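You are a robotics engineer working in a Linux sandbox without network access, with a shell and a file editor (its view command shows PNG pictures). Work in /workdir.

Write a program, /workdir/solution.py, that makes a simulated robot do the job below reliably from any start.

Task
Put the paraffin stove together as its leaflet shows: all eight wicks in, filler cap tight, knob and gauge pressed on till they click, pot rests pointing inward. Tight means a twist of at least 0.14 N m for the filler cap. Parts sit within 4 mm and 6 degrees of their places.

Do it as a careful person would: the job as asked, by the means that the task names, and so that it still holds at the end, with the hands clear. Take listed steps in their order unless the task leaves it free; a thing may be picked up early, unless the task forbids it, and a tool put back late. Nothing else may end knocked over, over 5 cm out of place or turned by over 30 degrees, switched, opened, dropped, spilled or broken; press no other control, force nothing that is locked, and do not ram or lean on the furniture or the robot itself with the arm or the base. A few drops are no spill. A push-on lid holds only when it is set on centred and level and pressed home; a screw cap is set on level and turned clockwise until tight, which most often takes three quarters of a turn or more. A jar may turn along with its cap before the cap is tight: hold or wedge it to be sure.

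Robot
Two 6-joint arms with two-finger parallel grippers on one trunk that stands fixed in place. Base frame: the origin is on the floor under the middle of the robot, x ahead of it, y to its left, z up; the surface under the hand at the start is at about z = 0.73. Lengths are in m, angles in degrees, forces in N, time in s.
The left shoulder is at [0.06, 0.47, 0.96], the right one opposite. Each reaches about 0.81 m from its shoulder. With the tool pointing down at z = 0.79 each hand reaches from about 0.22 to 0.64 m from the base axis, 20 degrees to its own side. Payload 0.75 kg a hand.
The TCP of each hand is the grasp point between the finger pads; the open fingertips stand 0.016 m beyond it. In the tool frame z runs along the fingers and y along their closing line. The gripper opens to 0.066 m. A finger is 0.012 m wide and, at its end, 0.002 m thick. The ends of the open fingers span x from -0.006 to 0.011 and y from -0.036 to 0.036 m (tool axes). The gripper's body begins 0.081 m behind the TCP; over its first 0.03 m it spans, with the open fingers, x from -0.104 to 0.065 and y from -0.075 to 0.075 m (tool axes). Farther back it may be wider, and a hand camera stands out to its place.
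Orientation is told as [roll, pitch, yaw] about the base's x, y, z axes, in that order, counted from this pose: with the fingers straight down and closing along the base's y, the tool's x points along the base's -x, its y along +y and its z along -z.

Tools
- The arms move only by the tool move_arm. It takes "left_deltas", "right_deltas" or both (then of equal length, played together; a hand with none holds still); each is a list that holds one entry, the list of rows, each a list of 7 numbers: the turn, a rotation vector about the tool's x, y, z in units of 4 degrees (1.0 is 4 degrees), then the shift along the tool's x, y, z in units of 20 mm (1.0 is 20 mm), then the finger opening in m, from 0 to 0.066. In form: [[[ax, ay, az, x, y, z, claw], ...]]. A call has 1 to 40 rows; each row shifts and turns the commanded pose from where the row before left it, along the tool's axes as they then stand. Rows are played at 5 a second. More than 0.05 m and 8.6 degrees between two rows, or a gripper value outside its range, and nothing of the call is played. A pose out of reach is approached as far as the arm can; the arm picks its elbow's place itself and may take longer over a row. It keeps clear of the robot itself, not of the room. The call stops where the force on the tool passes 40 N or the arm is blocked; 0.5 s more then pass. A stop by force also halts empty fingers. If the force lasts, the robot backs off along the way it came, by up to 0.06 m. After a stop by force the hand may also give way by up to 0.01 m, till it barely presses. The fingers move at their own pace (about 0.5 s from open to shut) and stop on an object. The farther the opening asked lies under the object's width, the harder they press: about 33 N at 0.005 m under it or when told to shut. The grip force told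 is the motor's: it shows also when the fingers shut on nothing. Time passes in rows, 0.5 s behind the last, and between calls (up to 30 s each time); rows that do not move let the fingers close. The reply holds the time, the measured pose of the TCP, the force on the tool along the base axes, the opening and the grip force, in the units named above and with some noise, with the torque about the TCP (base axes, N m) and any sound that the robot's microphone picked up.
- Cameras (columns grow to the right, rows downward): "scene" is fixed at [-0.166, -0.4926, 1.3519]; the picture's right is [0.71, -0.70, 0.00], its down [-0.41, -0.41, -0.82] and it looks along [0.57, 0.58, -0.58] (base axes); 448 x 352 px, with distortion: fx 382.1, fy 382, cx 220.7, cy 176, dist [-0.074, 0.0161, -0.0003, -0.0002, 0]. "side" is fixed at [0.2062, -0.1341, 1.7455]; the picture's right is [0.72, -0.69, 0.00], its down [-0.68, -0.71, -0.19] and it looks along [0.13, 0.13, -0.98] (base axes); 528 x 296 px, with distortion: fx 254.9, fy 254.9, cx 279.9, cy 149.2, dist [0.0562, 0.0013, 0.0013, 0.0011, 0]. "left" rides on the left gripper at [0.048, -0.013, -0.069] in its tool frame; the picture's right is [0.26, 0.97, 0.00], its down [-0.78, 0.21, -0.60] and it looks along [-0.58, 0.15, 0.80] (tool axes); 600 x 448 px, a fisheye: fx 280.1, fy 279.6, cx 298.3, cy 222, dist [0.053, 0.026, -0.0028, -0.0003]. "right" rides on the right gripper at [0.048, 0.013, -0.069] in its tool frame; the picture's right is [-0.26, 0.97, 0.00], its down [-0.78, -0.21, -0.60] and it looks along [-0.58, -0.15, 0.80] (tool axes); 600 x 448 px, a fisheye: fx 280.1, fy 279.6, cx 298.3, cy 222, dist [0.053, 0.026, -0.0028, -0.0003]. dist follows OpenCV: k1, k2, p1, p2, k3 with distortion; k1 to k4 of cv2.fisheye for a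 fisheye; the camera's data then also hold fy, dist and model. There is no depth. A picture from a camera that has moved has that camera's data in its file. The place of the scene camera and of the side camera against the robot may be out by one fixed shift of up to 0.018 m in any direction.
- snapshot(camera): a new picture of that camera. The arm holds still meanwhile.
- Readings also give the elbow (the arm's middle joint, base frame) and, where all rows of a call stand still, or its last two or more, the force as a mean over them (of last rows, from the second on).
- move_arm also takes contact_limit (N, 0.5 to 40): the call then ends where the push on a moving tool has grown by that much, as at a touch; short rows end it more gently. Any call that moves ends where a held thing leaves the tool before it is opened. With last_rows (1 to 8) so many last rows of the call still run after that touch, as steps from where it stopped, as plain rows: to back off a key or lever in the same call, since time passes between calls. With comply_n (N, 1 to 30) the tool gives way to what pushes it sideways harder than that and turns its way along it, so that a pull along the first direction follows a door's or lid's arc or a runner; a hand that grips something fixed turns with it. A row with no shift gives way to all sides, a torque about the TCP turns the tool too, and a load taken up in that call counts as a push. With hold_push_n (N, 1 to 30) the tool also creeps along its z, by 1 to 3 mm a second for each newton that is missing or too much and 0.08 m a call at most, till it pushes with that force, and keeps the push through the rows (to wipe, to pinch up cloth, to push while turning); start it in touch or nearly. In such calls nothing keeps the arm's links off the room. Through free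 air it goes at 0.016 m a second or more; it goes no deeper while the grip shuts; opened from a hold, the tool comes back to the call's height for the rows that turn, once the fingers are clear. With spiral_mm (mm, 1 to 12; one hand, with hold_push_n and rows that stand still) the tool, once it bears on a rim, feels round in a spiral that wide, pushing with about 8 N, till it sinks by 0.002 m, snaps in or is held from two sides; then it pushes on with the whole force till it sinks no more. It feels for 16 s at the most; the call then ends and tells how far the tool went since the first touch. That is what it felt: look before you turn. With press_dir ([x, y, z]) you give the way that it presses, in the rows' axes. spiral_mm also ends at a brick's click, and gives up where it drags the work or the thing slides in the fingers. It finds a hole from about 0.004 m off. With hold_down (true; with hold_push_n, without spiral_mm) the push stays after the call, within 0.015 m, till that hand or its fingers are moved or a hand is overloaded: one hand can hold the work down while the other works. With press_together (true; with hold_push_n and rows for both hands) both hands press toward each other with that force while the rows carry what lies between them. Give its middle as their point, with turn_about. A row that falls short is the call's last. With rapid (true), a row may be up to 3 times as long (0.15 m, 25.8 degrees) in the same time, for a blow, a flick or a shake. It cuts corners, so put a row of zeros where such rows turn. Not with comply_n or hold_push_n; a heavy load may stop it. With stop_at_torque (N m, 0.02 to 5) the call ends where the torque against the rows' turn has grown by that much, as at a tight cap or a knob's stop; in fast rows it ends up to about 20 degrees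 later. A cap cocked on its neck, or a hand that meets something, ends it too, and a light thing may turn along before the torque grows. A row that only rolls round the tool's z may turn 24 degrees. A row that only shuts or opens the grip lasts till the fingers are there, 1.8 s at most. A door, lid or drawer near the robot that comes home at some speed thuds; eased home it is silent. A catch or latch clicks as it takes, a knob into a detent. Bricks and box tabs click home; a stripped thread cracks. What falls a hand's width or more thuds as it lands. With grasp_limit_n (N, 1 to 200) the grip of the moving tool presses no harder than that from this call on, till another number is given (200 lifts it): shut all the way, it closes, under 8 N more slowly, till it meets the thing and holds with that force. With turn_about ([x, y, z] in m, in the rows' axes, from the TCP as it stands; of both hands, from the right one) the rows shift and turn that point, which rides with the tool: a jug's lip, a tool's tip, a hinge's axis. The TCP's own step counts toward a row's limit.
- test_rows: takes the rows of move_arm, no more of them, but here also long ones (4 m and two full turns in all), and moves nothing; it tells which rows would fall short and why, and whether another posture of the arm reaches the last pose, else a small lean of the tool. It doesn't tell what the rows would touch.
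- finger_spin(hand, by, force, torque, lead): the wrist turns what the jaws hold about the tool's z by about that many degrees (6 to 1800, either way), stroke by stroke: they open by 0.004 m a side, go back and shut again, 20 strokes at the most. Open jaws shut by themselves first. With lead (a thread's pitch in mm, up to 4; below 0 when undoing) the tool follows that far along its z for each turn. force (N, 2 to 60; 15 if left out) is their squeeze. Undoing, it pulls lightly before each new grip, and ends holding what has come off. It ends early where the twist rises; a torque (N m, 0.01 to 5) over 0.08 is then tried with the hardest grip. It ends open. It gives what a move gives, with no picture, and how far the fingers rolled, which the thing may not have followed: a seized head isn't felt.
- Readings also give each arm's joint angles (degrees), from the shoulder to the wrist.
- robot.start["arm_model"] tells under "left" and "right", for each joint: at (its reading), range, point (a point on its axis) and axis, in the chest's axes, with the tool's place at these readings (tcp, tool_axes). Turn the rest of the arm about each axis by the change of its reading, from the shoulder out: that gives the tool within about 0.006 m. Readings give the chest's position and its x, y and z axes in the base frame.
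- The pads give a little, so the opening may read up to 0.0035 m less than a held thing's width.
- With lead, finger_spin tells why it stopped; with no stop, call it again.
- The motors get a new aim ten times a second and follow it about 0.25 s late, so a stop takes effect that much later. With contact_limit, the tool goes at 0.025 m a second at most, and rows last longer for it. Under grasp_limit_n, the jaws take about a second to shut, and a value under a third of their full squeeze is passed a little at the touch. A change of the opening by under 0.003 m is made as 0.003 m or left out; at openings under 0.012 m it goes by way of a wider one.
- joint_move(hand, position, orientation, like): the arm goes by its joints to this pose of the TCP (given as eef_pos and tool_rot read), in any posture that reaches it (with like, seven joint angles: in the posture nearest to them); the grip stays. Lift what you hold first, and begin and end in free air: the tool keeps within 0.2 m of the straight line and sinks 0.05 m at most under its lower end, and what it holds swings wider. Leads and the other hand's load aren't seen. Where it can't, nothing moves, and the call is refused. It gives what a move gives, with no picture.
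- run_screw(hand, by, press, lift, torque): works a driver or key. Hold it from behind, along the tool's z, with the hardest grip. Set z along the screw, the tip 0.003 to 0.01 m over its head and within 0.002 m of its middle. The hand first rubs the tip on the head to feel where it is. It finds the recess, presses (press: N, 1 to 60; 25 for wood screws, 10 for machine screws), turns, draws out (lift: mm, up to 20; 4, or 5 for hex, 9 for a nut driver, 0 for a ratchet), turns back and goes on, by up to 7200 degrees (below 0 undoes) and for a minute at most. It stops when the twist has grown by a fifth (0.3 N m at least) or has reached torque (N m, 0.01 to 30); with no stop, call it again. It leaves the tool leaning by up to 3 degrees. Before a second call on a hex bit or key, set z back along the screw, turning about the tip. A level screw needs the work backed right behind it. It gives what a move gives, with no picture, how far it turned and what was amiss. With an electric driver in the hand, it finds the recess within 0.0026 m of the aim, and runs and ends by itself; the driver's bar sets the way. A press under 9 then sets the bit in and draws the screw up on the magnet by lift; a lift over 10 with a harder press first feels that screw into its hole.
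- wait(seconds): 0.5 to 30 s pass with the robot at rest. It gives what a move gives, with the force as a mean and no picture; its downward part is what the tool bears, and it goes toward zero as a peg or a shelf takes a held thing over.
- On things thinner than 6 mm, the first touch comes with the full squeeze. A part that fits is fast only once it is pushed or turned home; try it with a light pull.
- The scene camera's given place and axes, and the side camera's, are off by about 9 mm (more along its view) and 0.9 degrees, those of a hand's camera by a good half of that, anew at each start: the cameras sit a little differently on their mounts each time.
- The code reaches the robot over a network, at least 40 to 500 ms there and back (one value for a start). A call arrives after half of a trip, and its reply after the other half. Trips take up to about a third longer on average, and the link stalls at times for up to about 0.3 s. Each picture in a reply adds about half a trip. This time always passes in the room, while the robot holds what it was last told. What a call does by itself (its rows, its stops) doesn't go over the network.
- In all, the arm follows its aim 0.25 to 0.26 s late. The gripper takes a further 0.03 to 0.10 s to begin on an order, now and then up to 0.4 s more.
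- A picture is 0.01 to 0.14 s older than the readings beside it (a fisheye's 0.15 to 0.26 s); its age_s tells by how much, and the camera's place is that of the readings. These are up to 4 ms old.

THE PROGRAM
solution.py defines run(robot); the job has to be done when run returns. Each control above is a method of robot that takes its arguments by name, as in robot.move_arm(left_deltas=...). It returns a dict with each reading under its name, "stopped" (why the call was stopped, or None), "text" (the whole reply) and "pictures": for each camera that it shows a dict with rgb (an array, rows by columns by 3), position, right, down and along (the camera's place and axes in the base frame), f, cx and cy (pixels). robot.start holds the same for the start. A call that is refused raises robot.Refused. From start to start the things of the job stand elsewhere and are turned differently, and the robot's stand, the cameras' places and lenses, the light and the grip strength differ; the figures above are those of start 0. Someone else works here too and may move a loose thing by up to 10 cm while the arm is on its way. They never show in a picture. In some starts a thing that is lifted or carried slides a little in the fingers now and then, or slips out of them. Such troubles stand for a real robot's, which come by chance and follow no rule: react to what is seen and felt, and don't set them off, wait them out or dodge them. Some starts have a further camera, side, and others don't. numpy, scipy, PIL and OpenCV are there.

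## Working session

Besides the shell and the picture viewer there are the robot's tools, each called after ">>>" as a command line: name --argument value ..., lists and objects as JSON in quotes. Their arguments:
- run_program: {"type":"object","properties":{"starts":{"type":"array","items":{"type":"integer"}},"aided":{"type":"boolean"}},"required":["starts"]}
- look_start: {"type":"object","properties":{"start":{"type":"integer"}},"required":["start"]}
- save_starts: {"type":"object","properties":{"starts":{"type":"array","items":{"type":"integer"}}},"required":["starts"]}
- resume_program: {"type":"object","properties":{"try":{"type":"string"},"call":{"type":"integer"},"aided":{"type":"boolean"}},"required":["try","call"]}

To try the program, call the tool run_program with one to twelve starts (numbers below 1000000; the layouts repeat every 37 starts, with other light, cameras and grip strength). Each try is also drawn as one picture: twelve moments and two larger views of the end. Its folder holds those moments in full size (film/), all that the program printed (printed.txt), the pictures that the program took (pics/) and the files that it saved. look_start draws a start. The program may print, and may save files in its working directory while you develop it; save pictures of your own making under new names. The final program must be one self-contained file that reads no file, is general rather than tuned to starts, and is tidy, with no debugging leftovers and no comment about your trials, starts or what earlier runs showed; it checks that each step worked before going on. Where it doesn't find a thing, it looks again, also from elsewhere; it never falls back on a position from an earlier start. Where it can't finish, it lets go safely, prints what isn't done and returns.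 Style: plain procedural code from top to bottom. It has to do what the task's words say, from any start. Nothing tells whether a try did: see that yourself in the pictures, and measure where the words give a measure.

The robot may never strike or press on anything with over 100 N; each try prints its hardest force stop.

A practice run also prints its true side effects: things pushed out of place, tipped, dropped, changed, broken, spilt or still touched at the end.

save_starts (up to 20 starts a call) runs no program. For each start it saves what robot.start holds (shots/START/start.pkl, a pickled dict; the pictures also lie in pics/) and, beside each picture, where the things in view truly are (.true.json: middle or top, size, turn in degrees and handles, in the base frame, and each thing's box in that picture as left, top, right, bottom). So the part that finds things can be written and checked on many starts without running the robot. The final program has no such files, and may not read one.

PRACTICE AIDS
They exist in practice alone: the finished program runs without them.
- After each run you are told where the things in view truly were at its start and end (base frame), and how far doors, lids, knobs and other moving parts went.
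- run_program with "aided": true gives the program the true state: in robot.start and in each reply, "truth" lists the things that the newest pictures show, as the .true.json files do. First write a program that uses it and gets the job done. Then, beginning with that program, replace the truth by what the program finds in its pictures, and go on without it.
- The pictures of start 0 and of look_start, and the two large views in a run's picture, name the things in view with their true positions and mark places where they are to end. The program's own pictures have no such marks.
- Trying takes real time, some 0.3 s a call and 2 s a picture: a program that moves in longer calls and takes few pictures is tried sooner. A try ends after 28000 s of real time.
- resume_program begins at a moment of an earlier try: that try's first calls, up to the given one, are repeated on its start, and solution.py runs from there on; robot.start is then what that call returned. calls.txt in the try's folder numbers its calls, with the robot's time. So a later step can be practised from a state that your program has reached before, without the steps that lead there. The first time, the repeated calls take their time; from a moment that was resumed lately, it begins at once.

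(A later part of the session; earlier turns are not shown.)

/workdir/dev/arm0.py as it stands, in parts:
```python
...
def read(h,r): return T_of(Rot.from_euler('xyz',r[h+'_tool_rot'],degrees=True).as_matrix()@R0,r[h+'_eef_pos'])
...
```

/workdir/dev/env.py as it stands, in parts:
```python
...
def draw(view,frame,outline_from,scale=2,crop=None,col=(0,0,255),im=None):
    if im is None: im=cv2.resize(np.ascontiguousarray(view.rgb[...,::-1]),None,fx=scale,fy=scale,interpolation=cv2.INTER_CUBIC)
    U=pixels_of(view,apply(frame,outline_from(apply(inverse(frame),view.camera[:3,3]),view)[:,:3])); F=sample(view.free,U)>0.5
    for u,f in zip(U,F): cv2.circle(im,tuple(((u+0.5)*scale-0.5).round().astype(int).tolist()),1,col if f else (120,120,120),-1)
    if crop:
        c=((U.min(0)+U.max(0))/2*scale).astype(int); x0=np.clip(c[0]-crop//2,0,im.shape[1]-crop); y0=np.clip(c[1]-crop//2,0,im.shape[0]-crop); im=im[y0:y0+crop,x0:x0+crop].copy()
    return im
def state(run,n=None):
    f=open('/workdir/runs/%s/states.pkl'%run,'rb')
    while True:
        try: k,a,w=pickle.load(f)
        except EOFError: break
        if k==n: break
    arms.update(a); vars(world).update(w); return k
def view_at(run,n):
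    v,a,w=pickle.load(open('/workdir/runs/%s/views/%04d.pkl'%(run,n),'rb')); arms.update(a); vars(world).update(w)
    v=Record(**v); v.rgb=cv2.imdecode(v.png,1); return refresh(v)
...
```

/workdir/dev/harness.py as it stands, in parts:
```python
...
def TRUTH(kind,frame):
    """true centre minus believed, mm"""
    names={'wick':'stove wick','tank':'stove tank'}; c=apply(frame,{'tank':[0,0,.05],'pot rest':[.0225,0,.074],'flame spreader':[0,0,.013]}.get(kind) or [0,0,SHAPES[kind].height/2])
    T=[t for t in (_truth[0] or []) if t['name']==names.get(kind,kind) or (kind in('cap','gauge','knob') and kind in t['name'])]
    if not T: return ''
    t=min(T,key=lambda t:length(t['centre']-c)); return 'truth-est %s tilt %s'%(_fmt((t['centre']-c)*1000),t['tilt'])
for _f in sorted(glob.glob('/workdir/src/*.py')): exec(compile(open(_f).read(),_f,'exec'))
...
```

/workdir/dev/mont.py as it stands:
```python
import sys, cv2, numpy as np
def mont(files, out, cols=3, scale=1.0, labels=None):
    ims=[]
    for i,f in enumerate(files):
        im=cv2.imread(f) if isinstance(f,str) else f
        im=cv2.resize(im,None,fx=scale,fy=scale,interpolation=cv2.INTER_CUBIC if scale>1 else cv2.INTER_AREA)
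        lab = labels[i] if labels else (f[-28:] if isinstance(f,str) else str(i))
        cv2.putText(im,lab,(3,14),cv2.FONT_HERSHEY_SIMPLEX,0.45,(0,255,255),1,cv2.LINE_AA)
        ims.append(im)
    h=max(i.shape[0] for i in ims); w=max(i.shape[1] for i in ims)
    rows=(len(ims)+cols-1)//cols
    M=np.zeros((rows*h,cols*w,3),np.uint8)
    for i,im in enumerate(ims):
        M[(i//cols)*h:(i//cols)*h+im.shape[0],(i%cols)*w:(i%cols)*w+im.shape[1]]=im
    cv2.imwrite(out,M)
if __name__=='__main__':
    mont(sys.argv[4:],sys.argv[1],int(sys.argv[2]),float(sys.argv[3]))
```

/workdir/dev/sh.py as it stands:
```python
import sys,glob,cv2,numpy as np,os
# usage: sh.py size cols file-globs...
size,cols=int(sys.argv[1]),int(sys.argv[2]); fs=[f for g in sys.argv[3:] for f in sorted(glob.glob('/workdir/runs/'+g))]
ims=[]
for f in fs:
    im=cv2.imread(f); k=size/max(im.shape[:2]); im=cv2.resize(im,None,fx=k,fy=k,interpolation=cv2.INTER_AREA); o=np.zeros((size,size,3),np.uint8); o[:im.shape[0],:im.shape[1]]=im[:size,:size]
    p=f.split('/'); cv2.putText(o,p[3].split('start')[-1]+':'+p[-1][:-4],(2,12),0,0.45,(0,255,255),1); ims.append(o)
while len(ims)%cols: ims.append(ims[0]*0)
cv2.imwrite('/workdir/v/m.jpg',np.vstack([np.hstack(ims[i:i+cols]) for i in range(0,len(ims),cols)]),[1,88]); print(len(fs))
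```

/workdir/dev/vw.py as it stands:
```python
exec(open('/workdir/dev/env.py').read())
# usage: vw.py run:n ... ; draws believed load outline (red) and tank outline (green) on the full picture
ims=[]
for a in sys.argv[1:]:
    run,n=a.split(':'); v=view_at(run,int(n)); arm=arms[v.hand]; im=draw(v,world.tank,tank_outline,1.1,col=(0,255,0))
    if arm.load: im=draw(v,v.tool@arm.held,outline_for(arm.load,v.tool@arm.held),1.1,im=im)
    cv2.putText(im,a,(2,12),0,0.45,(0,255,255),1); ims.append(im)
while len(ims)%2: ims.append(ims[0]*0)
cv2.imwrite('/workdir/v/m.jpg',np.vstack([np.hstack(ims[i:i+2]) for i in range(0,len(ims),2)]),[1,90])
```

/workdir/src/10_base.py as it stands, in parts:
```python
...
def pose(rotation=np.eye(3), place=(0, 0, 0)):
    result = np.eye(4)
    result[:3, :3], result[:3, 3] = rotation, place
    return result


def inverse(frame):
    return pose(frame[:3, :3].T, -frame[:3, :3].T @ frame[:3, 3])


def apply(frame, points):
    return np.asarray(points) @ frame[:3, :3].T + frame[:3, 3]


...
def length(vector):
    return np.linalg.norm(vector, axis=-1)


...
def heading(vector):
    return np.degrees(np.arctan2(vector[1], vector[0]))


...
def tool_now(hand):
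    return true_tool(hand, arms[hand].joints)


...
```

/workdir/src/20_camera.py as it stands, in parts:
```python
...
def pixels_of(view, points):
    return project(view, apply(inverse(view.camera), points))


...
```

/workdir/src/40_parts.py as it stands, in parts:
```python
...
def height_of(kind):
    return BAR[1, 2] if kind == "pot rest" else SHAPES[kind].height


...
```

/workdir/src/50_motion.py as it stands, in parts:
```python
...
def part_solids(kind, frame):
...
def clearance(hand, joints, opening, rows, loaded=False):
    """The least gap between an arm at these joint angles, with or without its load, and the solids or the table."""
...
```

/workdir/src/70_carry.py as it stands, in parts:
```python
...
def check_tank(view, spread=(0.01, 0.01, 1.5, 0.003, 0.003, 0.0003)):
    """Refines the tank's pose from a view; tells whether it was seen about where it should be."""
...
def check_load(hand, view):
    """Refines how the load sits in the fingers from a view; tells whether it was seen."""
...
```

View /workdir/runs/030_start0/film.png

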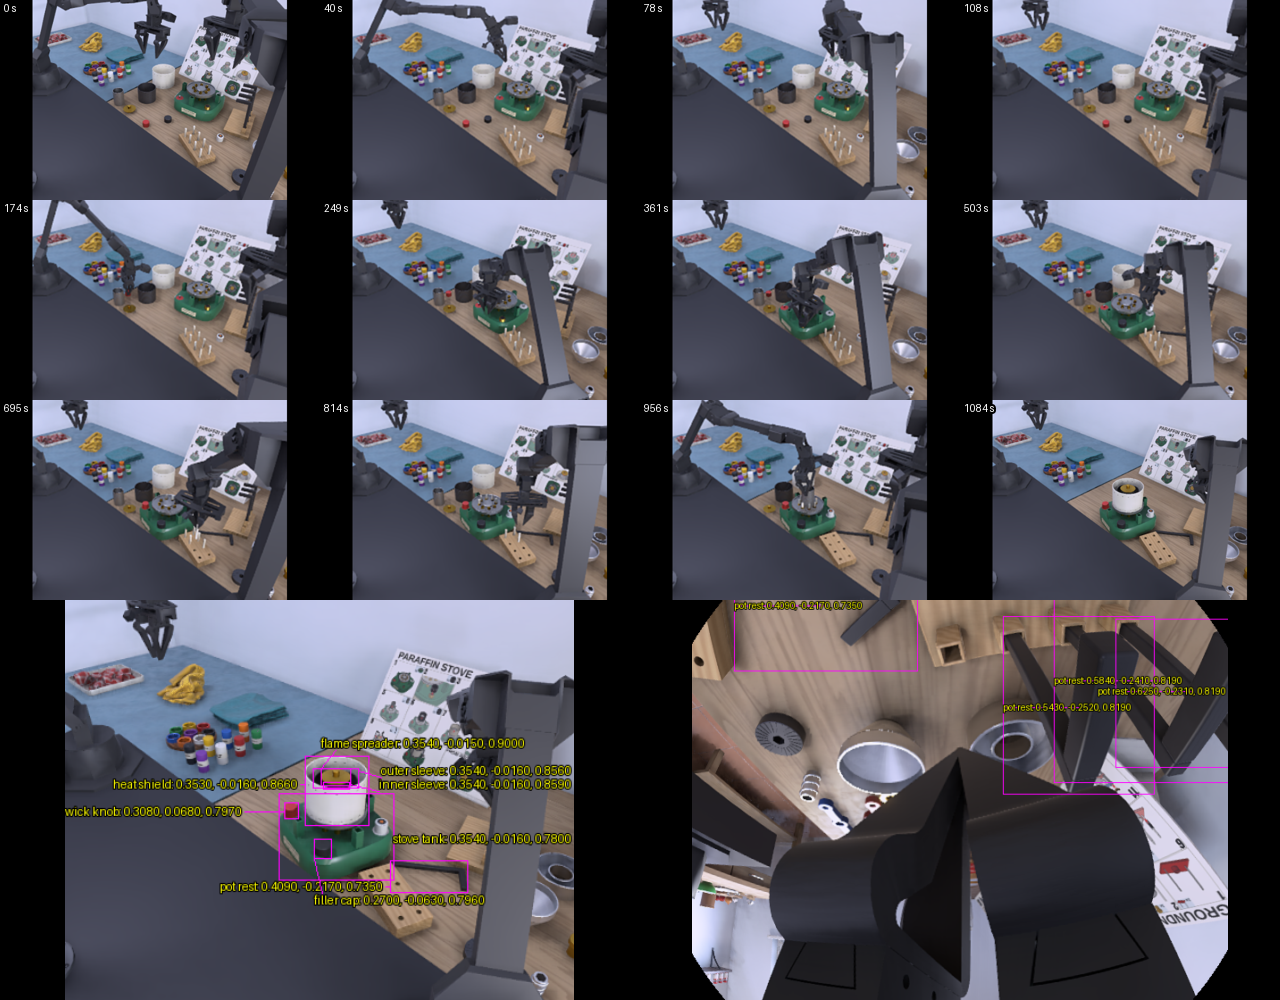

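```bash
cd /workdir; grep -v -e settle -e 'anchor' -e twist -e 'at grasp' -e lifted runs/030_start0/log.txt | cut -c1-150 | awk 'NR>1 && NR<100' | sed 's/truth-est/te/; s/  */ /g'; awk '{print $1,$2,$3,$4}' runs/030_start0/calls.txt | sed -n '200p;220p;240p;260p'
```

```text
 -0.24176346]), array([ 1.90391288, 0.82379266, -1.07477562])) (array([-5.24962536e-02, 1.36201067e-03, -5.89018380e-02, 1.50581113e-01,
 -1.28622910e+00, 2.12595290e+00]), array([-1.90391466, -0.8237933 , -1.19949265]))
 57 haul [ 0.546 -0.046 0.546 -0.046 0.352 0.005]
 57 hop cap left cost 4.3 [0. 0. 0.009] lean 10 from [ 0.361 -0.017] to [0.457 0.258] goal [0.457 0.258]
 59 part cap 0.81/29 [-0. -0. -0. 1.4 -0.6 -0. ] 
 62 width 0.0310 force 33.0
 66 load cap 0.96/22 [ 1.7 -2.8 0. 0. 0.3 -0.1] 
 68 in: high 1.5 [ 2.1 -2.3] [-3.6 0.5 6.7]
 71 part cap 0.78/28 [-0. 0. -0. 4.1 0.9 0. ] 
 71 hop knob left cost 4.0 [0. 0. 0.011] lean 0 from [0.275 0.025] to [0.365 0.256] goal [0.365 0.256]
 73 part knob 0.94/34 [-0. -0. 0. -0.658 0.887 -0.092] 
 76 width 0.0274 force 33.1
 80 load knob 0.87/20 [-0.1 -0.4 0. 0.4 0.1 -1.3] 
 83 in: high -0.9 [0.123 0.051] [-2. 1.5 3.8]
 86 part knob 0.97/35 [ 0. -0. 0. -0.468 -0.277 -0.061] 
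 86 hop outer sleeve left cost 4.0 [ 0. -0.043 0.061] lean 0 from [0.411 0.169] to [0.405 0.186] goal [0.405 0.186]
 88 part outer sleeve 0.68/89 [ 0.001 -0.001 -0. 0.227 0.556 -0.098] te [-2.9 0.7 0.1] tilt 0
 91 width 0.0011 force 32.9
 95 load outer sleeve 0.85/79 [ 0.5 0.2 -1.9 2. -0.1 1. ] te [-2.8 1.1 -0.9] tilt 0
 97 in: high 0.1 [ 0.7 -1.8] [ 2.3 -0.2 10.9]
 100 part outer sleeve 0.67/86 [ 0. -0. -0. 1.1 -0.1 -0.2] te [-3. 0.9 0.2] tilt 0
 100 pull right [ 0.546 -0.046] [-0.064 0.017] [-0. -0.084 0.067] lean 8
 103 tank 0.86/158 [-0.012 -0.226 0.234 -0.095]
 107 pulled [-61.4 10.2 0.5] [ 8.6 1.9 -6.4] 0.0173
 111 tank 0.86/178 [-0.293 -0.612 0.097 -0.189]
 111 pull right [ 0.486 -0.042] [-0.067 0.024] [-0. -0.084 0.067] lean 0
 113 tank 0.89/163 [ 0.054 -0.114 -0.015 -0.027]
 117 pulled [-62.7 17.8 -0.6] [ 9.3 3.3 -4.8] 0.0176
 121 tank 0.90/186 [ 0.53 -0.281 -0.855 -0.249]
 121 pull right [ 0.425 -0.033] [-0.072 0.038] [-0. -0.084 0.067] lean 0
 123 tank 0.90/166 [ 0.018 0.008 -0.103 -0.282]
 127 pulled [-67.7 35.5 0.5] [ 2.2 -10.5 -2.2] 0.018
 131 tank 0.91/187 [-0.2 0.9 1.1 -0.3]
 131 hop cap left cost 4.5 [0. 0. 0.009] lean 10 from [0.46 0.255] to [ 0.278 -0.066] goal [ 0.278 -0.066]
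 134 part cap 0.92/33 [ 0. -0. -0. 0.099 -0.175 0.02 ] 
 137 width 0.0313 force 33.0
 141 load cap 0.91/21 [ 1.9 -2.1 0. -0. 0.3 0.8] 
 141 tank 0.70/43 [-0.03 0.173 0.677 -0.188]
 145 in: high 2.4 [ 0.2 -1.6] [0.6 0. 6.5]
 146 in: high 2.1 [ 0.3 -1.4] [-2.1 6.4 4.2]
 149 tank 0.88/78 [ 0.181 -0.052 -0.402 -0.032]
 149 seat cap 0.83/30 [ 0.2 -1.4 0. 0.1 0.2 -0.2] 
 152 tank 0.88/156 [-0.071 -0.015 -0.288 -0.433]
 196 !! STOP stopped in row 6 (right hand): the torque grew by the amount asked; the commanded pose is now the measured one
 205 tank 0.95/161 [-0.422 -0.6 0.182 0.014]
 205 seat cap 0.61/22 [ 0.323 -0.099 0. 0.201 0.039 0.358] 
 205 hop gauge right cost 4.1 [0. 0. 0.011] lean 0 from [ 0.422 -0.238] to [ 0.412 -0.092] goal [ 0.412 -0.092]
 207 part gauge 0.77/37 [ 0. -0. 0. 0.73 -0.785 -0.136] 
 215 width 0.0248 force 32.4
 219 load gauge 0.70/21 [ 0.251 0.747 -0.103 -0.291 0.467 -0.169] 
 219 tank 0.83/100 [-0.076 -0.009 0.104 -0.145]
 226 !! STOP stopped in row 3 (right hand): it sank and bears again, or is held from two sides; the commanded pose is now the measured one
 227 felt [66.4 67. 59.5] [-1.1 -0.3 8.6] STOP stopped in row 3 (right hand): it sank and bears again, or is held from two sides; the commanded 
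 228 press 14 [10.9 12.3 8.8] [67.7 66.4 59.6]
 229 press 21 [ 9.9 10.6 13.2] [72.7 64.7 55.8]
 230 press 28 [10.9 12.5 17.3] [74.4 64.3 54.7]
 231 !! heard: snap
 231 press 35 [16.5 18.9 23.6] heard: snap [75.7 64.2 53.1]
 235 tank 0.74/104 [-4.4 6.5 -0.4 -0.4]
 235 seat gauge 0.85/40 [ 0.1 0.2 0. 0.1 0.2 -1.4] 
 235 hop knob left cost 4.0 [0. 0. 0.011] lean 0 from [0.364 0.256] to [0.31 0.066] goal [0.31 0.066]
 238 part knob 0.92/33 [-0. -0. 0. 0.095 0.111 -0.05 ] 
 241 width 0.0274 force 33.0
 245 load knob 0.52/12 [-0.1 0.827 -0.001 -0.64 -0.151 0.25 ] 
 245 tank 0.72/116 [ 0.055 -0.012 0.662 -0.058]
 249 !! STOP stopped in row 3 (left hand): it sank and bears again, or is held from two sides; the commanded pose is now the measured one
 250 felt [-66.4 -66.9 61.3] [-0.5 0.4 6.9] STOP stopped in row 3 (left hand): it sank and bears again, or is held from two sides; the commande
 251 press 14 [ 2.7 -4.4 13. ] [-66.4 -66.9 61.3]
 252 press 21 [ 3.2 -4.5 16.3] [-66.4 -66.9 61.2]
 253 !! heard: snap
 253 press 28 [ 3.2 -7.4 17.7] heard: snap [-68. -68.4 55. ]
 257 tank 0.74/149 [-0.173 0.225 -0.544 -0.438]
 257 seat knob 0.46/17 [-0.7 -1.1 0. -0. -0.4 -0.3] 
 257 hop wick right cost 4.4 [0. 0. 0.054] lean 10 from [ 0.278 -0.248] to [0.378 0.009] goal [0.378 0.009]
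 260 part wick 0.90/26 [ 0.2 -0.3 0. -1.6 0.8 -0. ] te [-1.4 0.7 0. ] tilt 0
 266 width 0.0065 force 32.9
 270 load wick 0.92/33 [-0.7 -4.1 0. 2. 0. -3.2] te [-1.5 1.5 3.2] tilt 1
 270 tank 0.69/160 [ 0.143 -0.038 -0.07 -0.23 ]
 274 in: high 37.8 [0.466 0.318] [0.6 1.4 1.7]
 275 in: high 26.7 [0.65 0.045] [1. 0.9 2.3]
 276 in: high 19.8 [0.439 0.437] [ 0.9 0.8 12.1]
 277 in: high 19.0 [0.566 0.781] [-1.5 -2. 16.8]
 280 tank 0.71/169 [-0.076 -0.384 -0.381 -0.563]
 280 seat wick 1.00/17 [ 0.1 -0.6 0. 0.1 0. -2.5] te [-2.5 1. 2.5] tilt 0
 280 hop wick right cost 4.3 [0. 0. 0.054] lean 10 from [ 0.311 -0.261] to [ 0.39 -0.014] goal [ 0.39 -0.014]
 282 part wick 0.97/28 [-0.1 -0.7 0. -2.1 -2.1 -0. ] te [-2.4 0.9 0. ] tilt 0
 285 width 0.0065 force 33.1
 289 load wick 0.91/32 [-0.322 -0.224 0.01 0.239 -0.158 -0.022] te [-2.6 1.4 -0.1] tilt 1
 289 tank 0.77/175 [ 0.039 0.14 0.42 -0.268]
 292 in: high 36.9 [-0.432 -0.565] [0.5 1.1 0.6]
 293 in: high 27.3 [ 0.21 -0.159] [1. 0.1 2.6]
 294 in: high 17.5 [ 0.204 -0.114] [-0.2 0.9 2.5]
 295 in: high 7.9 [-0.035 -0.353] [-1.3 0.8 2.4]
 296 in: high 0.4 [-0.288 -0.295] [-0.8 -1.4 2.6]
 299 tank 0.75/170 [-0.012 -0.255 -0.258 -0.084]
 299 seat wick 0.94/16 [-0.5 -0.2 -0. 0. -0.3 -1.6] te [-2.4 0.6 1.6] tilt 0
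 299 hop wick right cost 4.3 [0. 0. 0.054] lean 10 from [ 0.291 -0.214] to [0.353 0.016] goal [0.353 0.016]
 301 part wick 1.00/29 [ 0.4 -0.5 0. -1.6 -1.5 -0. ] te [-2.4 1.3 0. ] tilt 0
200 454.5 s move_arm
220 495.3 s move_arm
240 548.5 s move_arm
260 600.5 s snapshot
```

```bash
cd /workdir; ls runs/030_start0/film | tr '\n' ' '; python3 dev/vw.py 030_start0:207 030_start0:219; sed -n '205,219p' runs/030_start0/calls.txt | cut -c1-60 | tr '\n' ';'; awk '$1>=205 && $1<=219' runs/030_start0/log.txt | cut -c1-120
```

```text
00_0s.png 01_40s.png 02_78s.png 03_108s.png 04_174s.png 05_249s.png 06_361s.png 07_503s.png 08_695s.png 09_814s.png 10_956s.png 11_1084s.png 205 462.3 s snapshot;206 467.3 s move_arm;207 467.5 s snapshot;208 470.2 s move_arm;209 472.1 s move_arm;210 474.0 s move_arm;211 475.9 s move_arm;212 477.8 s move_arm;213 479.5 s move_arm;214 481.6 s move_arm;215 483.1 s move_arm;216 485.4 s move_arm;217 491.1 s move_arm;218 492.8 s move_arm;219 493.0 s snapshot; 205    tank 0.95/161 [-0.422 -0.6    0.182  0.014]
 205    seat cap 0.61/22 [ 0.323 -0.099  0.     0.201  0.039  0.358] 
 205 hop gauge right cost 4.1 [0.    0.    0.011] lean 0 from [ 0.422 -0.238] to [ 0.412 -0.092] goal [ 0.412 -0.092]
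 207    part gauge 0.77/37 [ 0.    -0.     0.     0.73  -0.785 -0.136] 
 208    settle 0 [12.1  7.2  1.3]
 209    settle 1 [ 9.4  7.  -0.9]
 210    settle 2 [ 7.6  5.2 -1.1]
 211    settle 3 [ 6.9  4.1 -1.9]
 212    settle 4 [ 5.8  5.  -0.9]
 213    settle 5 [2.4 1.8 0.6]
 214    at grasp [-0.1 -0.  -1.4 -3.4 -0.1  1.9]
 215    width 0.0248 force 32.4
 216    lifted, width 0.0248
 219    load gauge 0.70/21 [ 0.251  0.747 -0.103 -0.291  0.467 -0.169] 
 219    tank 0.83/100 [-0.076 -0.009  0.104 -0.145]
```

View /workdir/v/m.jpg

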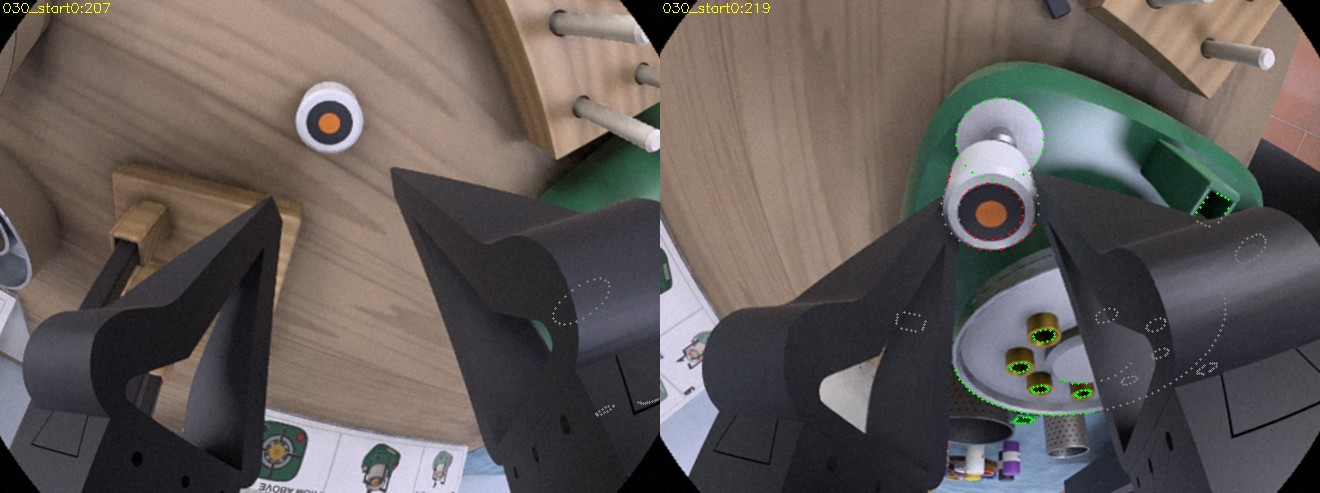

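```bash
cd /workdir; cat > /tmp/a.py <<'EOF'
exec(open('/workdir/dev/env.py').read())
for n in (206,208,209,213,214,216):
    state('030_start0',n); t=tool_now('right'); p=[p for p in world.parts if p.kind=='pot rest']; r=min(p,key=lambda p:p.pose[0,3])
    C=apply(inverse(t)@r.pose,[[0,0,.148],[0.05,0,.148],[0.05,0,.138],[0,0,.1]])*1000
    print(n,t[:3,3],'clear %.1f'%(1000*clearance('right',arms['right'].joints,0.038,np.array(part_solids('pot rest',r.pose)))),C.round().tolist(),arms['right'].force)
print(r.pose[:3,3],heading(r.pose[:,0]), apply(r.pose,[0.0225,0,0.074]))
EOF
python3 /tmp/a.py; python3 - <<'EOF'
import cv2
a=cv2.imread('/workdir/runs/030_start0/film/00_0s.png'); b=cv2.imread('/workdir/start0/pics/000_scene.png'); print(a.shape,b.shape)
import numpy as np
c=cv2.resize(a[0:150,170:400],None,fx=4,fy=4,interpolation=cv2.INTER_CUBIC); cv2.imwrite('/workdir/v/m.jpg',c)
EOF
```

```text
206 [ 0.44 -0.23  0.8 ] clear -5.6 [[-6.0, -89.0, -92.0], [-32.0, -47.0, -89.0], [-32.0, -47.0, -79.0], [-3.0, -91.0, -44.0]] [-4.1 -1.9  2.3]
208 [ 0.44 -0.23  0.77] clear -5.0 [[-7.0, -88.0, -117.0], [-34.0, -46.0, -114.0], [-33.0, -46.0, -104.0], [-4.0, -90.0, -69.0]] [ 0.  -0.1  2.2]
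209 [ 0.43 -0.23  0.77] clear -1.8 [[-9.0, -89.0, -119.0], [-36.0, -47.0, -116.0], [-35.0, -48.0, -106.0], [-7.0, -92.0, -71.0]] [ 4.   1.1 -1.8]
213 [ 0.43 -0.23  0.77] clear 4.6 [[-17.0, -90.0, -118.0], [-43.0, -47.0, -116.0], [-43.0, -48.0, -106.0], [-16.0, -93.0, -71.0]] [ 2.1  2.8 -2.8]
214 [ 0.43 -0.23  0.75] clear 5.1 [[-17.0, -90.0, -141.0], [-43.0, -48.0, -138.0], [-43.0, -48.0, -128.0], [-16.0, -93.0, -93.0]] [ 0.3 -0.2  2.4]
216 [ 0.44 -0.22  0.78] clear -8.3 [[-3.0, -89.0, -109.0], [-31.0, -47.0, -105.0], [-30.0, -47.0, -95.0], [-0.0, -91.0, -61.0]] [ 2.3  1.4 -3.6]
[ 0.51 -0.29  0.74] 105.00000000000001 [ 0.5  -0.27  0.82]
(400, 640, 3) (352, 448, 3)
```

View /workdir/v/m.jpg

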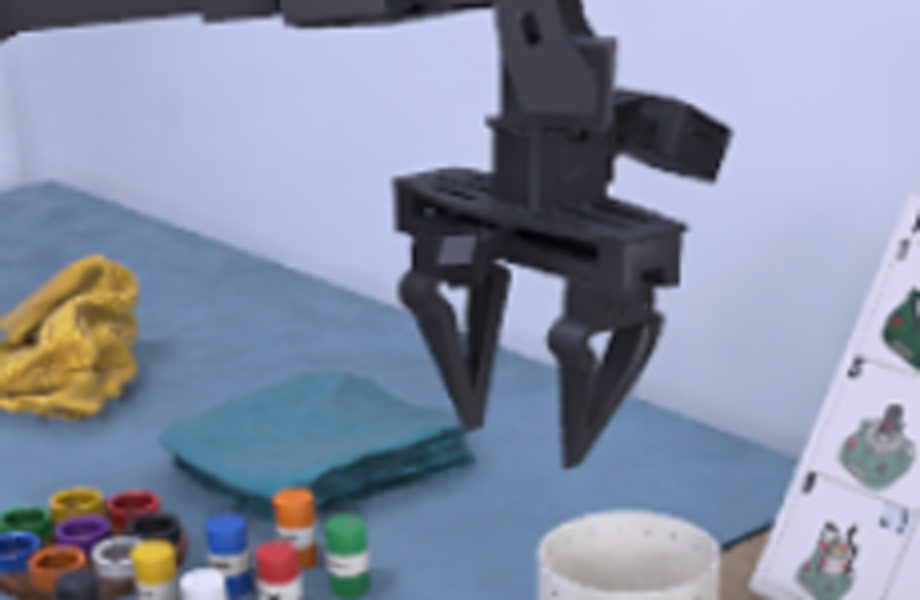

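```bash
cd /workdir; cat > dev/lg.sh <<'EOF'
#!/bin/bash
# lg.sh run from to [extra grep -v patterns]
awk -v a=${2:-58} -v b=${3:-99999} '$1+0>=a && $1+0<=b' /workdir/runs/$1/log.txt | grep -v -e settle -e 'anchor' -e twist -e 'at grasp' -e lifted ${4:+-e "$4"} | sed 's/truth-est/te/; s/  */ /g; s/; the comman.*//; s/STOP stopped in row//' | cut -c1-150
EOF
chmod +x dev/lg.sh; dev/lg.sh 030_start3 57 | grep -e hop -e haul -e pull; echo; dev/lg.sh 030_start5 57 | grep -e hop -e haul -e pull;  dev/lg.sh 030_start5 160; echo; dev/lg.sh 030_start7 470
```

```text
 57 haul [0.528 0.023 0.528 0.023 0.426 0.065]
 57 hop cap left cost 4.0 [0. 0. 0.009] lean 0 from [0.431 0.179] to [0.357 0.208] goal [0.357 0.208]
 73 hop gauge left cost 4.0 [0. 0. 0.011] lean 0 from [0.384 0.082] to [0.273 0.025] goal [0.273 0.025]
 87 hop flame spreader left cost 4.0 [0. 0. 0.019] lean 0 from [0.316 0.126] to [0.289 0.161] goal [0.289 0.161]
 101 pull left [0.528 0.023] [-0.051 0.021] [0. 0.084 0.067] lean 8
 107 pulled [-54. 26.5 0.9] [ 8.7 -7.8 -6.8] 0.0169
 111 pull left [0.476 0.046] [-0.05 0.019] [0. 0.084 0.067] lean 0
 117 pulled [-53. 25.1 0.1] [ 7.3 -4.4 -7.2] 0.0169

 57 haul [0.563 0.062 0.563 0.062 0.336 0.095]
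 57 hop cap left cost 4.0 [0. 0. 0.009] lean 0 from [0.411 0.157] to [0.479 0.25 ] goal [0.479 0.25 ]
 71 hop gauge left cost 4.3 [0. 0. 0.011] lean 10 from [0.372 0.096] to [ 0.266 -0.083] goal [ 0.266 -0.083]
 85 hop knob left cost 4.6 [0. 0. 0.011] lean 0 from [0.291 0.115] to [0.317 0.328] goal [0.317 0.328]
 100 hop inner sleeve left cost 4.0 [0. 0. 0.058] lean 0 from [0.39 0.02] to [0.449 0.33 ] goal [0.449 0.33 ]
 114 hop outer sleeve left cost 4.0 [0. 0.043 0.061] lean 0 from [0.377 0.245] to [0.377 0.268] goal [0.377 0.268]
 128 pull left [0.563 0.062] [-0.076 0.011] [0. 0.084 0.067] lean 8
 134 pulled [-76.1 17.8 1.4] [ 9.6 -5.9 -5.5] 0.0168
 138 pull left [0.49 0.079] [-0.077 0.008] [0. 0.084 0.067] lean 0
 144 pulled [-80.2 11.7 -0.1] [ 5.5 -4.1 -8.1] 0.0168
 148 pull left [0.413 0.091] [-0.077 0.004] [0. 0.084 0.067] lean 0
 154 pulled [-77.9 7.9 0.1] [ 7.7 -4.4 -7.3] 0.0168
 158 hop cap left cost 4.1 [0. 0. 0.009] lean 0 from [0.481 0.249] to [0.401 0.173] goal [0.401 0.173]
 174 hop cap left cost 4.4 [0. 0. 0.009] lean 10 from [0.401 0.174] to [0.4 0.173] goal [0.4 0.173]
 160 part cap 0.94/34 [ 0. -0. -0. -0.078 0.096 -0.027] 
 163 width 0.0312 force 33.3
 167 load cap 0.48/12 [ 1.5 1.1 0. -0.9 0.3 0.4] 
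 167 tank 0.68/92 [-0.07 -0.354 0.38 -0.522]
 170 in: high 3.1 [ 1.2 -0.2] [-1.1 0. 6.1]
 171 in: high 2.7 [1. 0.1] [-0.9 1.8 7.7]
 174 tank 0.92/144 [ 0.125 0.054 0.042 -0.467]
 174 seat cap 0.53/19 [-0.7 -3. -0. -1. 0.7 4. ] 
 174 hop cap left cost 4.4 [0. 0. 0.009] lean 10 from [0.401 0.174] to [0.4 0.173] goal [0.4 0.173]
 176 part cap 0.44/16 [ 1. 0.1 0. -2.8 -0.9 0. ] 
 179 width 0.0310 force 33.3
 183 load cap 0.25/6 [-0.5 0.2 -0.1 0.8 -1.3 -1.3] 
 183 Traceback (most recent call last):

 471 in: high 26.7 [-0.283 0.276] [ 5.1 10.3 0.4]
 472 in: high 16.7 [-1.2 -0.6] [-1. -2.3 0.3]
 473 in: high 8.2 [-0.414 0.578] [2.8 3.2 0.7]
 474 in: high 0.9 [-0.748 0.361] [ 1.1 3. -0.5]
 477 tank 0.64/165 [-0.047 0.195 -0.363 0.474]
 477 seat pot rest 0.51/45 [-0.9 2.4 -0.2 -1.8 -1.9 -6.6] te [-2.3 2.6 5. ] tilt 1
 477 hop pot rest left cost 4.1 [0.002 0. 0.134] lean 0 from [0.278 0.025] to [0.362 0.113] goal [0.362 0.113]
 480 part pot rest 0.43/46 [ 0.012 0.503 0.852 0.754 -0.252 -0.011] te [-3.7 2.5 5.3] tilt 1
 483 width 0.0090 force 33.0
 487 load pot rest 0.40/43 [ 0.6 0.8 2.7 -1.9 0.8 -2. ] te [-0.2 4.9 6.4] tilt 5
 487 Traceback (most recent call last):
```

```bash
cd /workdir; dev/lg.sh 030_start7 455 470; python3 dev/sh.py 330 4 '030_start5/show/016[7]_load*' '030_start5/show/0174_seat*' '030_start5/show/0176*' '030_start5/show/0183*' '030_start7/show/04[6-9]*_[lsp]*'
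```

```text
 455 in: high -0.5 [0.366 0.331] [ 0.6 -2.3 2. ]
 458 tank 0.63/100 [-0.61 -0.047 0.217 0.304]
 458 seat flame spreader 1.00/35 [-0.064 0.422 0. -0.387 -0.018 -0.861] te [0.2 1.7 0.9] tilt 0
 458 hop pot rest right cost 8.7 [0.002 0. 0.134] lean 10 from [ 0.503 -0.235] to [0.28 0.028] goal [0.363 0.112]
 461 part pot rest 0.80/72 [-0.2 -0.7 0.2 1.5 -0.6 0.1] te [0.8 0.7 2.1] tilt 3
 464 width 0.0093 force 33.3
 468 load pot rest 0.75/62 [-0.288 0.013 -0.465 -0.83 -0.24 0.085] te [1.4 0.3 2.4] tilt 1
 468 tank 0.68/149 [ 1.1 -0.7 0.7 0.5]
9
```

View /workdir/v/m.jpg

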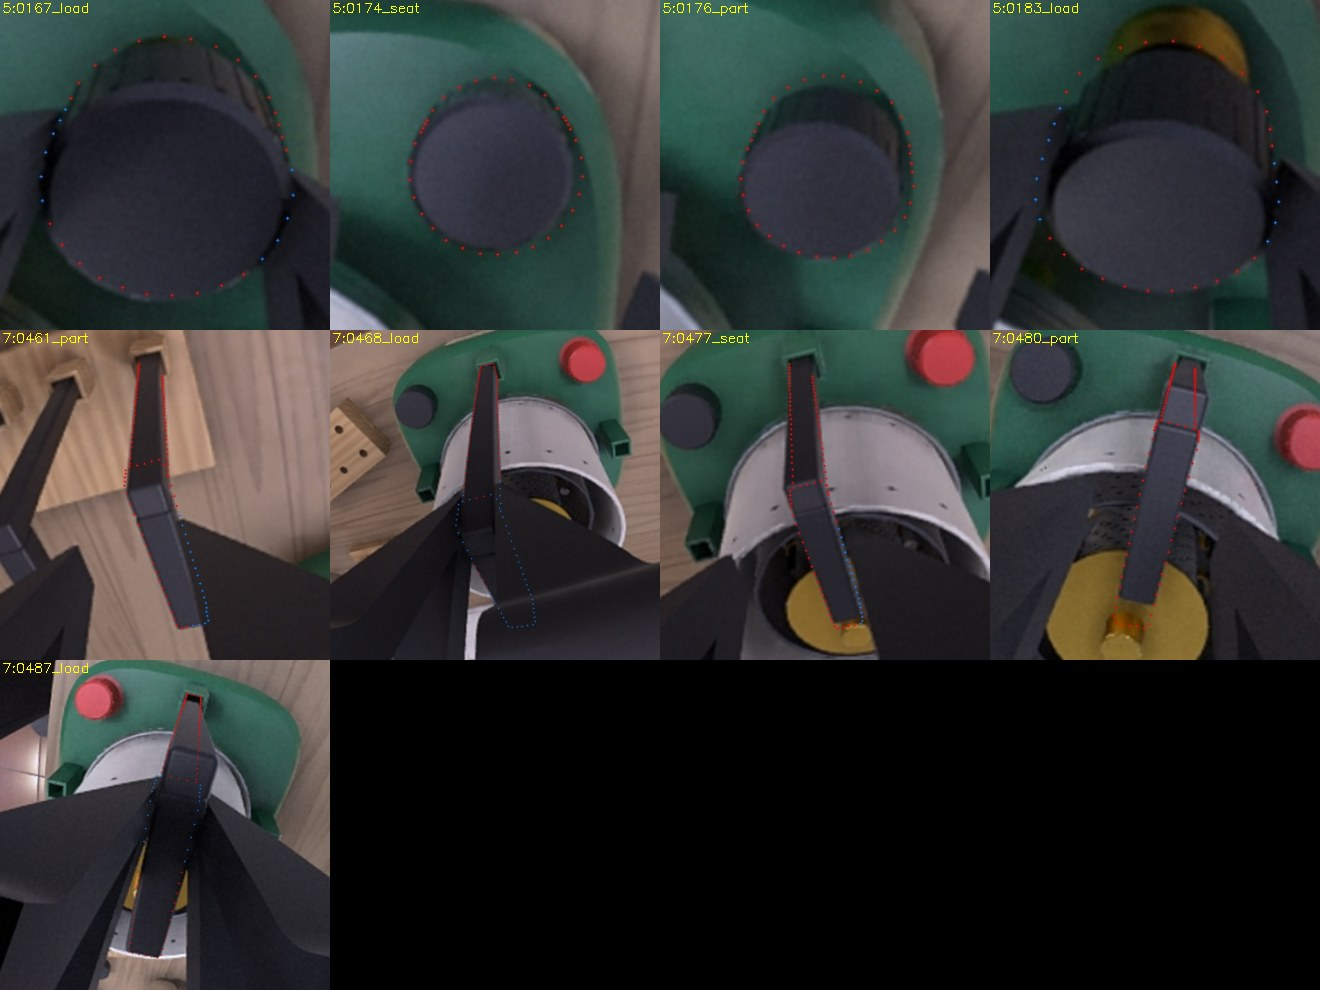

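```bash
cd /workdir; cat > dev/refit.py <<'EOF'
exec(open('/workdir/dev/env.py').read())
import re,os
ims=[]; out=[]; cur=[None]
def LOG(*a): out.append(' '.join(np.array2string(x,precision=1,suppress_small=True) if isinstance(x,np.ndarray) else str(x) for x in a))
def SHOW(view,frame,of,tag):
    if tag=='tank': return
    U=pixels_of(view,apply(frame,of(apply(inverse(frame),view.camera[:3,3]),view)[:,:3]))
    crop=int(np.clip(np.ptp(U,axis=0).max()*3*1.2,200,1340)) if len(U) else 300
    im=cv2.resize(draw(view,frame,of,3,crop),(260,260),interpolation=cv2.INTER_AREA); cv2.putText(im,cur[0],(2,12),0,0.4,(0,255,255),1); ims.append(im); cur.append((view,frame,of))
def TRUTH(kind,frame):
    names={'wick':'stove wick'}; c=apply(frame,{'pot rest':[.0225,0,.074],'flame spreader':[0,0,.013]}.get(kind) or [0,0,SHAPES[kind].height/2])
    T=[t for t in (V.truth or []) if t['name']==names.get(kind,kind) or (kind in('cap','gauge','knob') and kind in t['name'])]
    if not T: return ''
    t=min(T,key=lambda t:length(t['centre']-c)); return 'te %s tilt %s'%(np.round((t['centre']-c)*1000,1),t['tilt'])
def cases(runs,kind,tags='part|load|seat'):
    for run in runs:
        for l in open('/workdir/runs/%s/log.txt'%run):
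            m=re.match(r'\s*(\d+)\s+(%s) (%s) (\d\.\d+)/(\d+)'%(tags,kind),l)
            if m: yield run,int(m[1]),m[2],m[3],float(m[4]),int(m[5])
def refit(run,n,tag,kind,fix=None):
    global V
    V=v=view_at(run,n); cur[0]='%s:%d %s'%(run.split('start')[1],n,tag); tip=apply(v.tool,[0,0,0.05])
    part=arms[v.hand].load if tag=='load' else min([p for p in world.parts if p.kind==kind],key=lambda p:length(apply(p.pose,[0,0,height_of(kind)])-tip))
    if fix: fix(part,tag)
    if tag=='seat': check_tank(v)
    ok=check_load(v.hand,v) if tag=='load' else (check_seat if tag=='seat' else check_part)(part,v)
    return ok,re.sub(' +',' ',out[-1])
def sheet(cols=5):
    while len(ims)%cols: ims.append(ims[0]*0)
    cv2.imwrite('/workdir/v/m.jpg',np.vstack([np.hstack(ims[i:i+cols]) for i in range(0,len(ims),cols)]),[1,88])
EOF
cat > /tmp/a.py <<'EOF'
exec(open('/workdir/dev/refit.py').read())
runs=['030_start0','030_start3','030_start5','030_start7','028_start7','028_start2']
C=list(cases(runs,'cap'))
print('old mean share %.2f min %.2f n %d'%(np.mean([c[4] for c in C]),min(c[4] for c in C),len(C)))
for name,rings in dict(any=[(0.0163, 0.017, "any", "far"), (0.0163, 0, "any", "near")],
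   top=[(0.0163, 0.017, "any", "far"), (0.0163, 0, "any", "near"),(0.0158,0.017,'light','near')],
   top2=[(0.016, 0.0168, "any", "far"), (0.016, 0, "any", "near"),(0.016,0.0163,'light','near')]).items():
    SHAPES['cap'].rings=rings; SHAPES['cap'].side='any'; ims.clear(); R=[refit(*c[:4]) for c in C]
    S=[float(r[1].split()[2].split('/')[0]) for r in R]; print(name,'%.2f %.2f'%(np.mean(S),min(S)),sum(not r[0] for r in R))
for c,r in zip(C,R):
    if c[2]!='part': print(c[0][-1],c[1],c[4],r[0],r[1][:90])
ims[:]=[i for i,c in zip(ims,C) if c[2]!='part'][:20]; sheet()
EOF
python3 /tmp/a.py
```

```text
old mean share 0.77 min 0.25 n 32
any 0.86 0.33 1
top 0.76 0.23 3
top2 0.73 0.26 3
0 66 0.96 True  load cap 0.66/19 [-0.5 2.4 0. -1. -0. 0.8] 
0 141 0.91 True  load cap 0.67/20 [-0.7 1.8 0. -0.7 -0.1 1.6] 
0 149 0.83 True  seat cap 0.87/40 [-0.2 1.3 -0. -0.5 0. 0.6] 
0 205 0.61 True  seat cap 0.79/37 [-1.1 -0.6 0. 0.1 -0.2 0.8] 
3 67 1.0 True  load cap 0.87/27 [-0.5 1.5 0. -0.3 -0.3 1. ] 
5 66 0.96 True  load cap 0.75/24 [-1.2 0.8 -0. -1.2 -0.3 0.9] 
5 167 0.48 True  load cap 0.78/25 [-0.2 1.4 0. -0.6 -0.1 2. ] 
5 174 0.53 True  seat cap 0.74/34 [ 0.7 0.4 0. -0.3 0.3 0.8] 
5 183 0.25 True  load cap 0.55/18 [-8.2 -1.1 -0. 1.5 -0.8 -0.9] 
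7 128 0.57 True  load cap 0.70/23 [ 0.4 1. -0. -0.5 0.3 1.7] 
7 136 0.67 True  seat cap 0.83/25 [ 0.3 -1. 0. 0.3 -0.1 0.3] 
7 191 0.75 False  seat cap 0.79/37 [ 2.2 -7.1 -0. 0.9 0.6 -2.4] 
7 126 0.57 True  load cap 0.74/25 [ 0.5 0.4 -0. 0. 0.2 2.2] 
7 132 0.54 True  load cap 0.78/25 [-2.7 0.8 0.1 -0.5 -1. 3. ] 
7 138 0.54 True  load cap 0.66/23 [-2.7 3.3 0. -0.8 -1. 2.8] 
7 145 0.9 True  seat cap 0.96/27 [-0.2 0.2 0. -0. -0.1 0.8] 
7 205 0.78 False  seat cap 0.70/33 [ 3.6 -6. -0. 0.4 1. -1.1] 
2 66 0.96 True  load cap 0.71/24 [ 2.9 -2.4 0. 0.1 0.1 1.1] 
```

View /workdir/v/m.jpg

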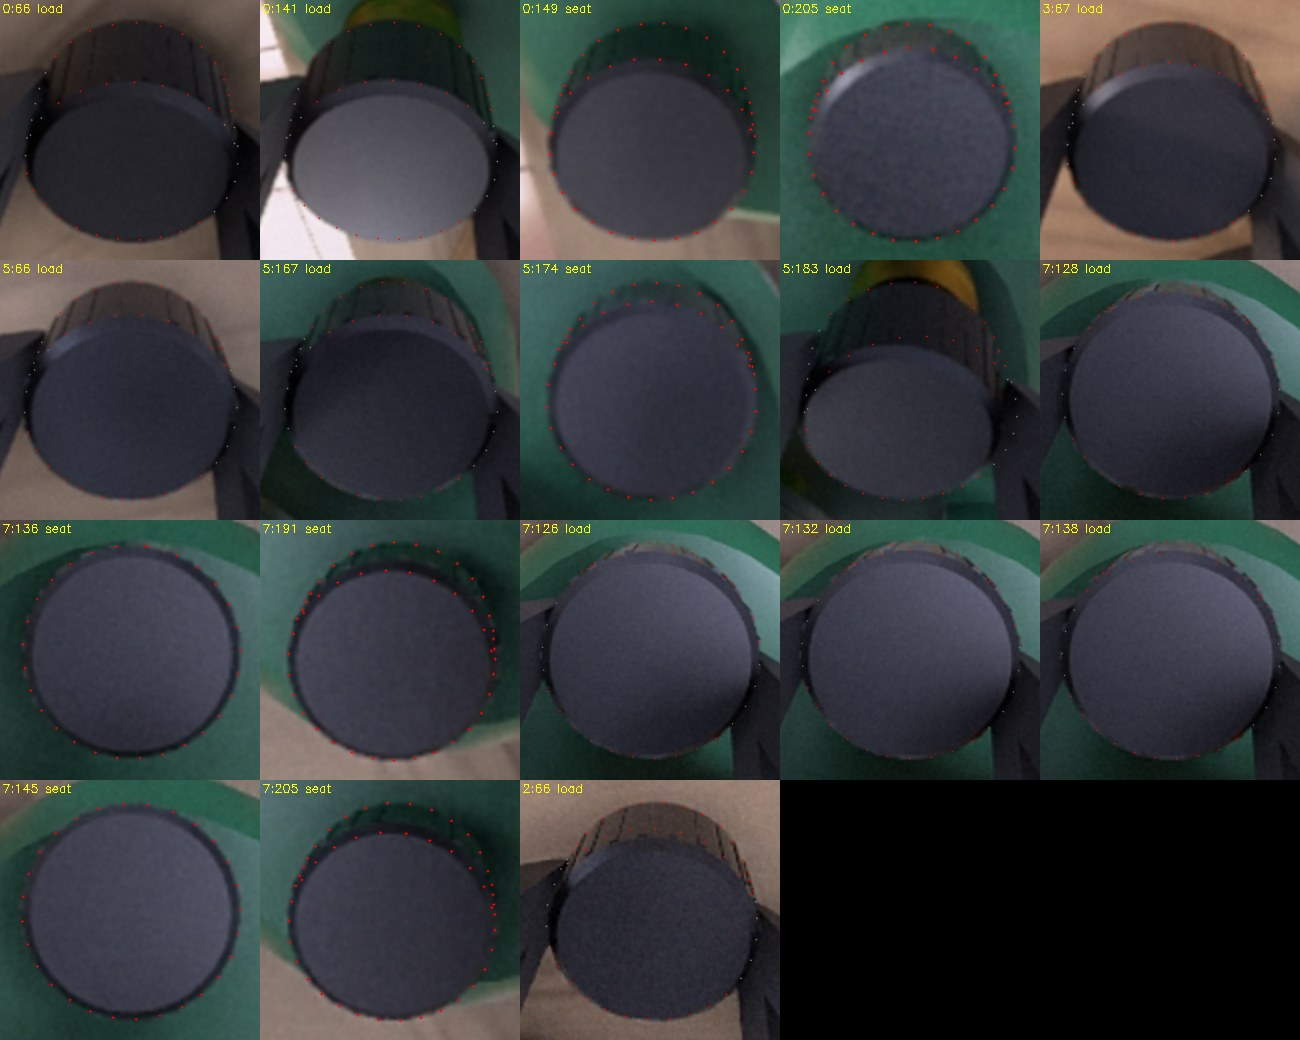

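```bash
cd /workdir; cat > /tmp/a.py <<'EOF'
exec(open('/workdir/dev/refit.py').read())
runs=['030_start0','030_start3','030_start5','030_start7','028_start7','028_start2']
C=[c for c in cases(runs,'cap') if c[:2] not in (('030_start5',183),('030_start5',176))]
SHAPES['cap'].side='any'
for r1,h1,r0 in [(0.0163,0.017,0.0163),(0.0163,0.016,0.0163),(0.016,0.016,0.0163),(0.0163,0.0155,0.016),(0.0166,0.016,0.0163)]:
    SHAPES['cap'].rings=[(r1,h1,'any','far'),(r0,0,'any','near')]; R=[refit(*c[:4]) for c in C]
    S=[float(r[1].split()[2].split('/')[0]) for r in R]; D=np.array([[float(x) for x in r[1].split('[')[1].split(']')[0].split()] for r,c in zip(R,C) if c[2]!='part'])
    print(r1,h1,r0,'%.2f %.2f'%(np.mean(S),min(S)),sum(not r[0] for r in R),D.mean(0),D.std(0))
EOF
python3 /tmp/a.py; python3 - <<'EOF'
exec(open('/workdir/dev/env.py').read())
o=[]
for n,box in ((461,(170,30,400,300)),(480,(200,0,430,270)),(477,(170,0,400,270))):
    v=view_at('030_start7',n); p=min([p for p in world.parts if p.kind=='pot rest'],key=lambda p:length(p.pose[:3,3]-v.tool[:3,3]))
    f=v.tool@arms[v.hand].held if n==477 else p.pose
    U=pixels_of(v,apply(p.pose,[[0.02,0,0.14]]))[0].astype(int)
    c=v.rgb[max(U[1]-70,0):U[1]+70,U[0]-55:U[0]+55,::-1]; c=(255*(c/255.)**0.6).astype(np.uint8); o.append(cv2.resize(c,(440,560),interpolation=cv2.INTER_CUBIC))
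cv2.imwrite('/workdir/v/m.jpg',np.hstack(o))
EOF
```

```text
0.0163 0.017 0.0163 0.88 0.33 1 [ 0.09 -0.64  0.01  0.01  0.03 -0.01] [1.15 1.38 0.03 0.34 0.46 1.17]
0.0163 0.016 0.0163 0.89 0.33 1 [ 0.01 -0.56  0.01 -0.07 -0.02  0.95] [1.36 1.57 0.03 0.33 0.45 1.22]
0.016 0.016 0.0163 0.87 0.33 1 [ 0.11 -0.92  0.01 -0.09 -0.03  1.77] [1.11 1.22 0.03 0.32 0.41 1.01]
0.0163 0.0155 0.016 0.85 0.33 1 [ 0.24  0.06  0.   -0.28  0.01  1.29] [1.46 2.07 0.   0.43 0.45 1.67]
0.0166 0.016 0.0163 0.88 0.33 1 [ 0.16 -0.59  0.01 -0.02  0.03  0.14] [1.33 1.75 0.03 0.33 0.47 1.48]
```

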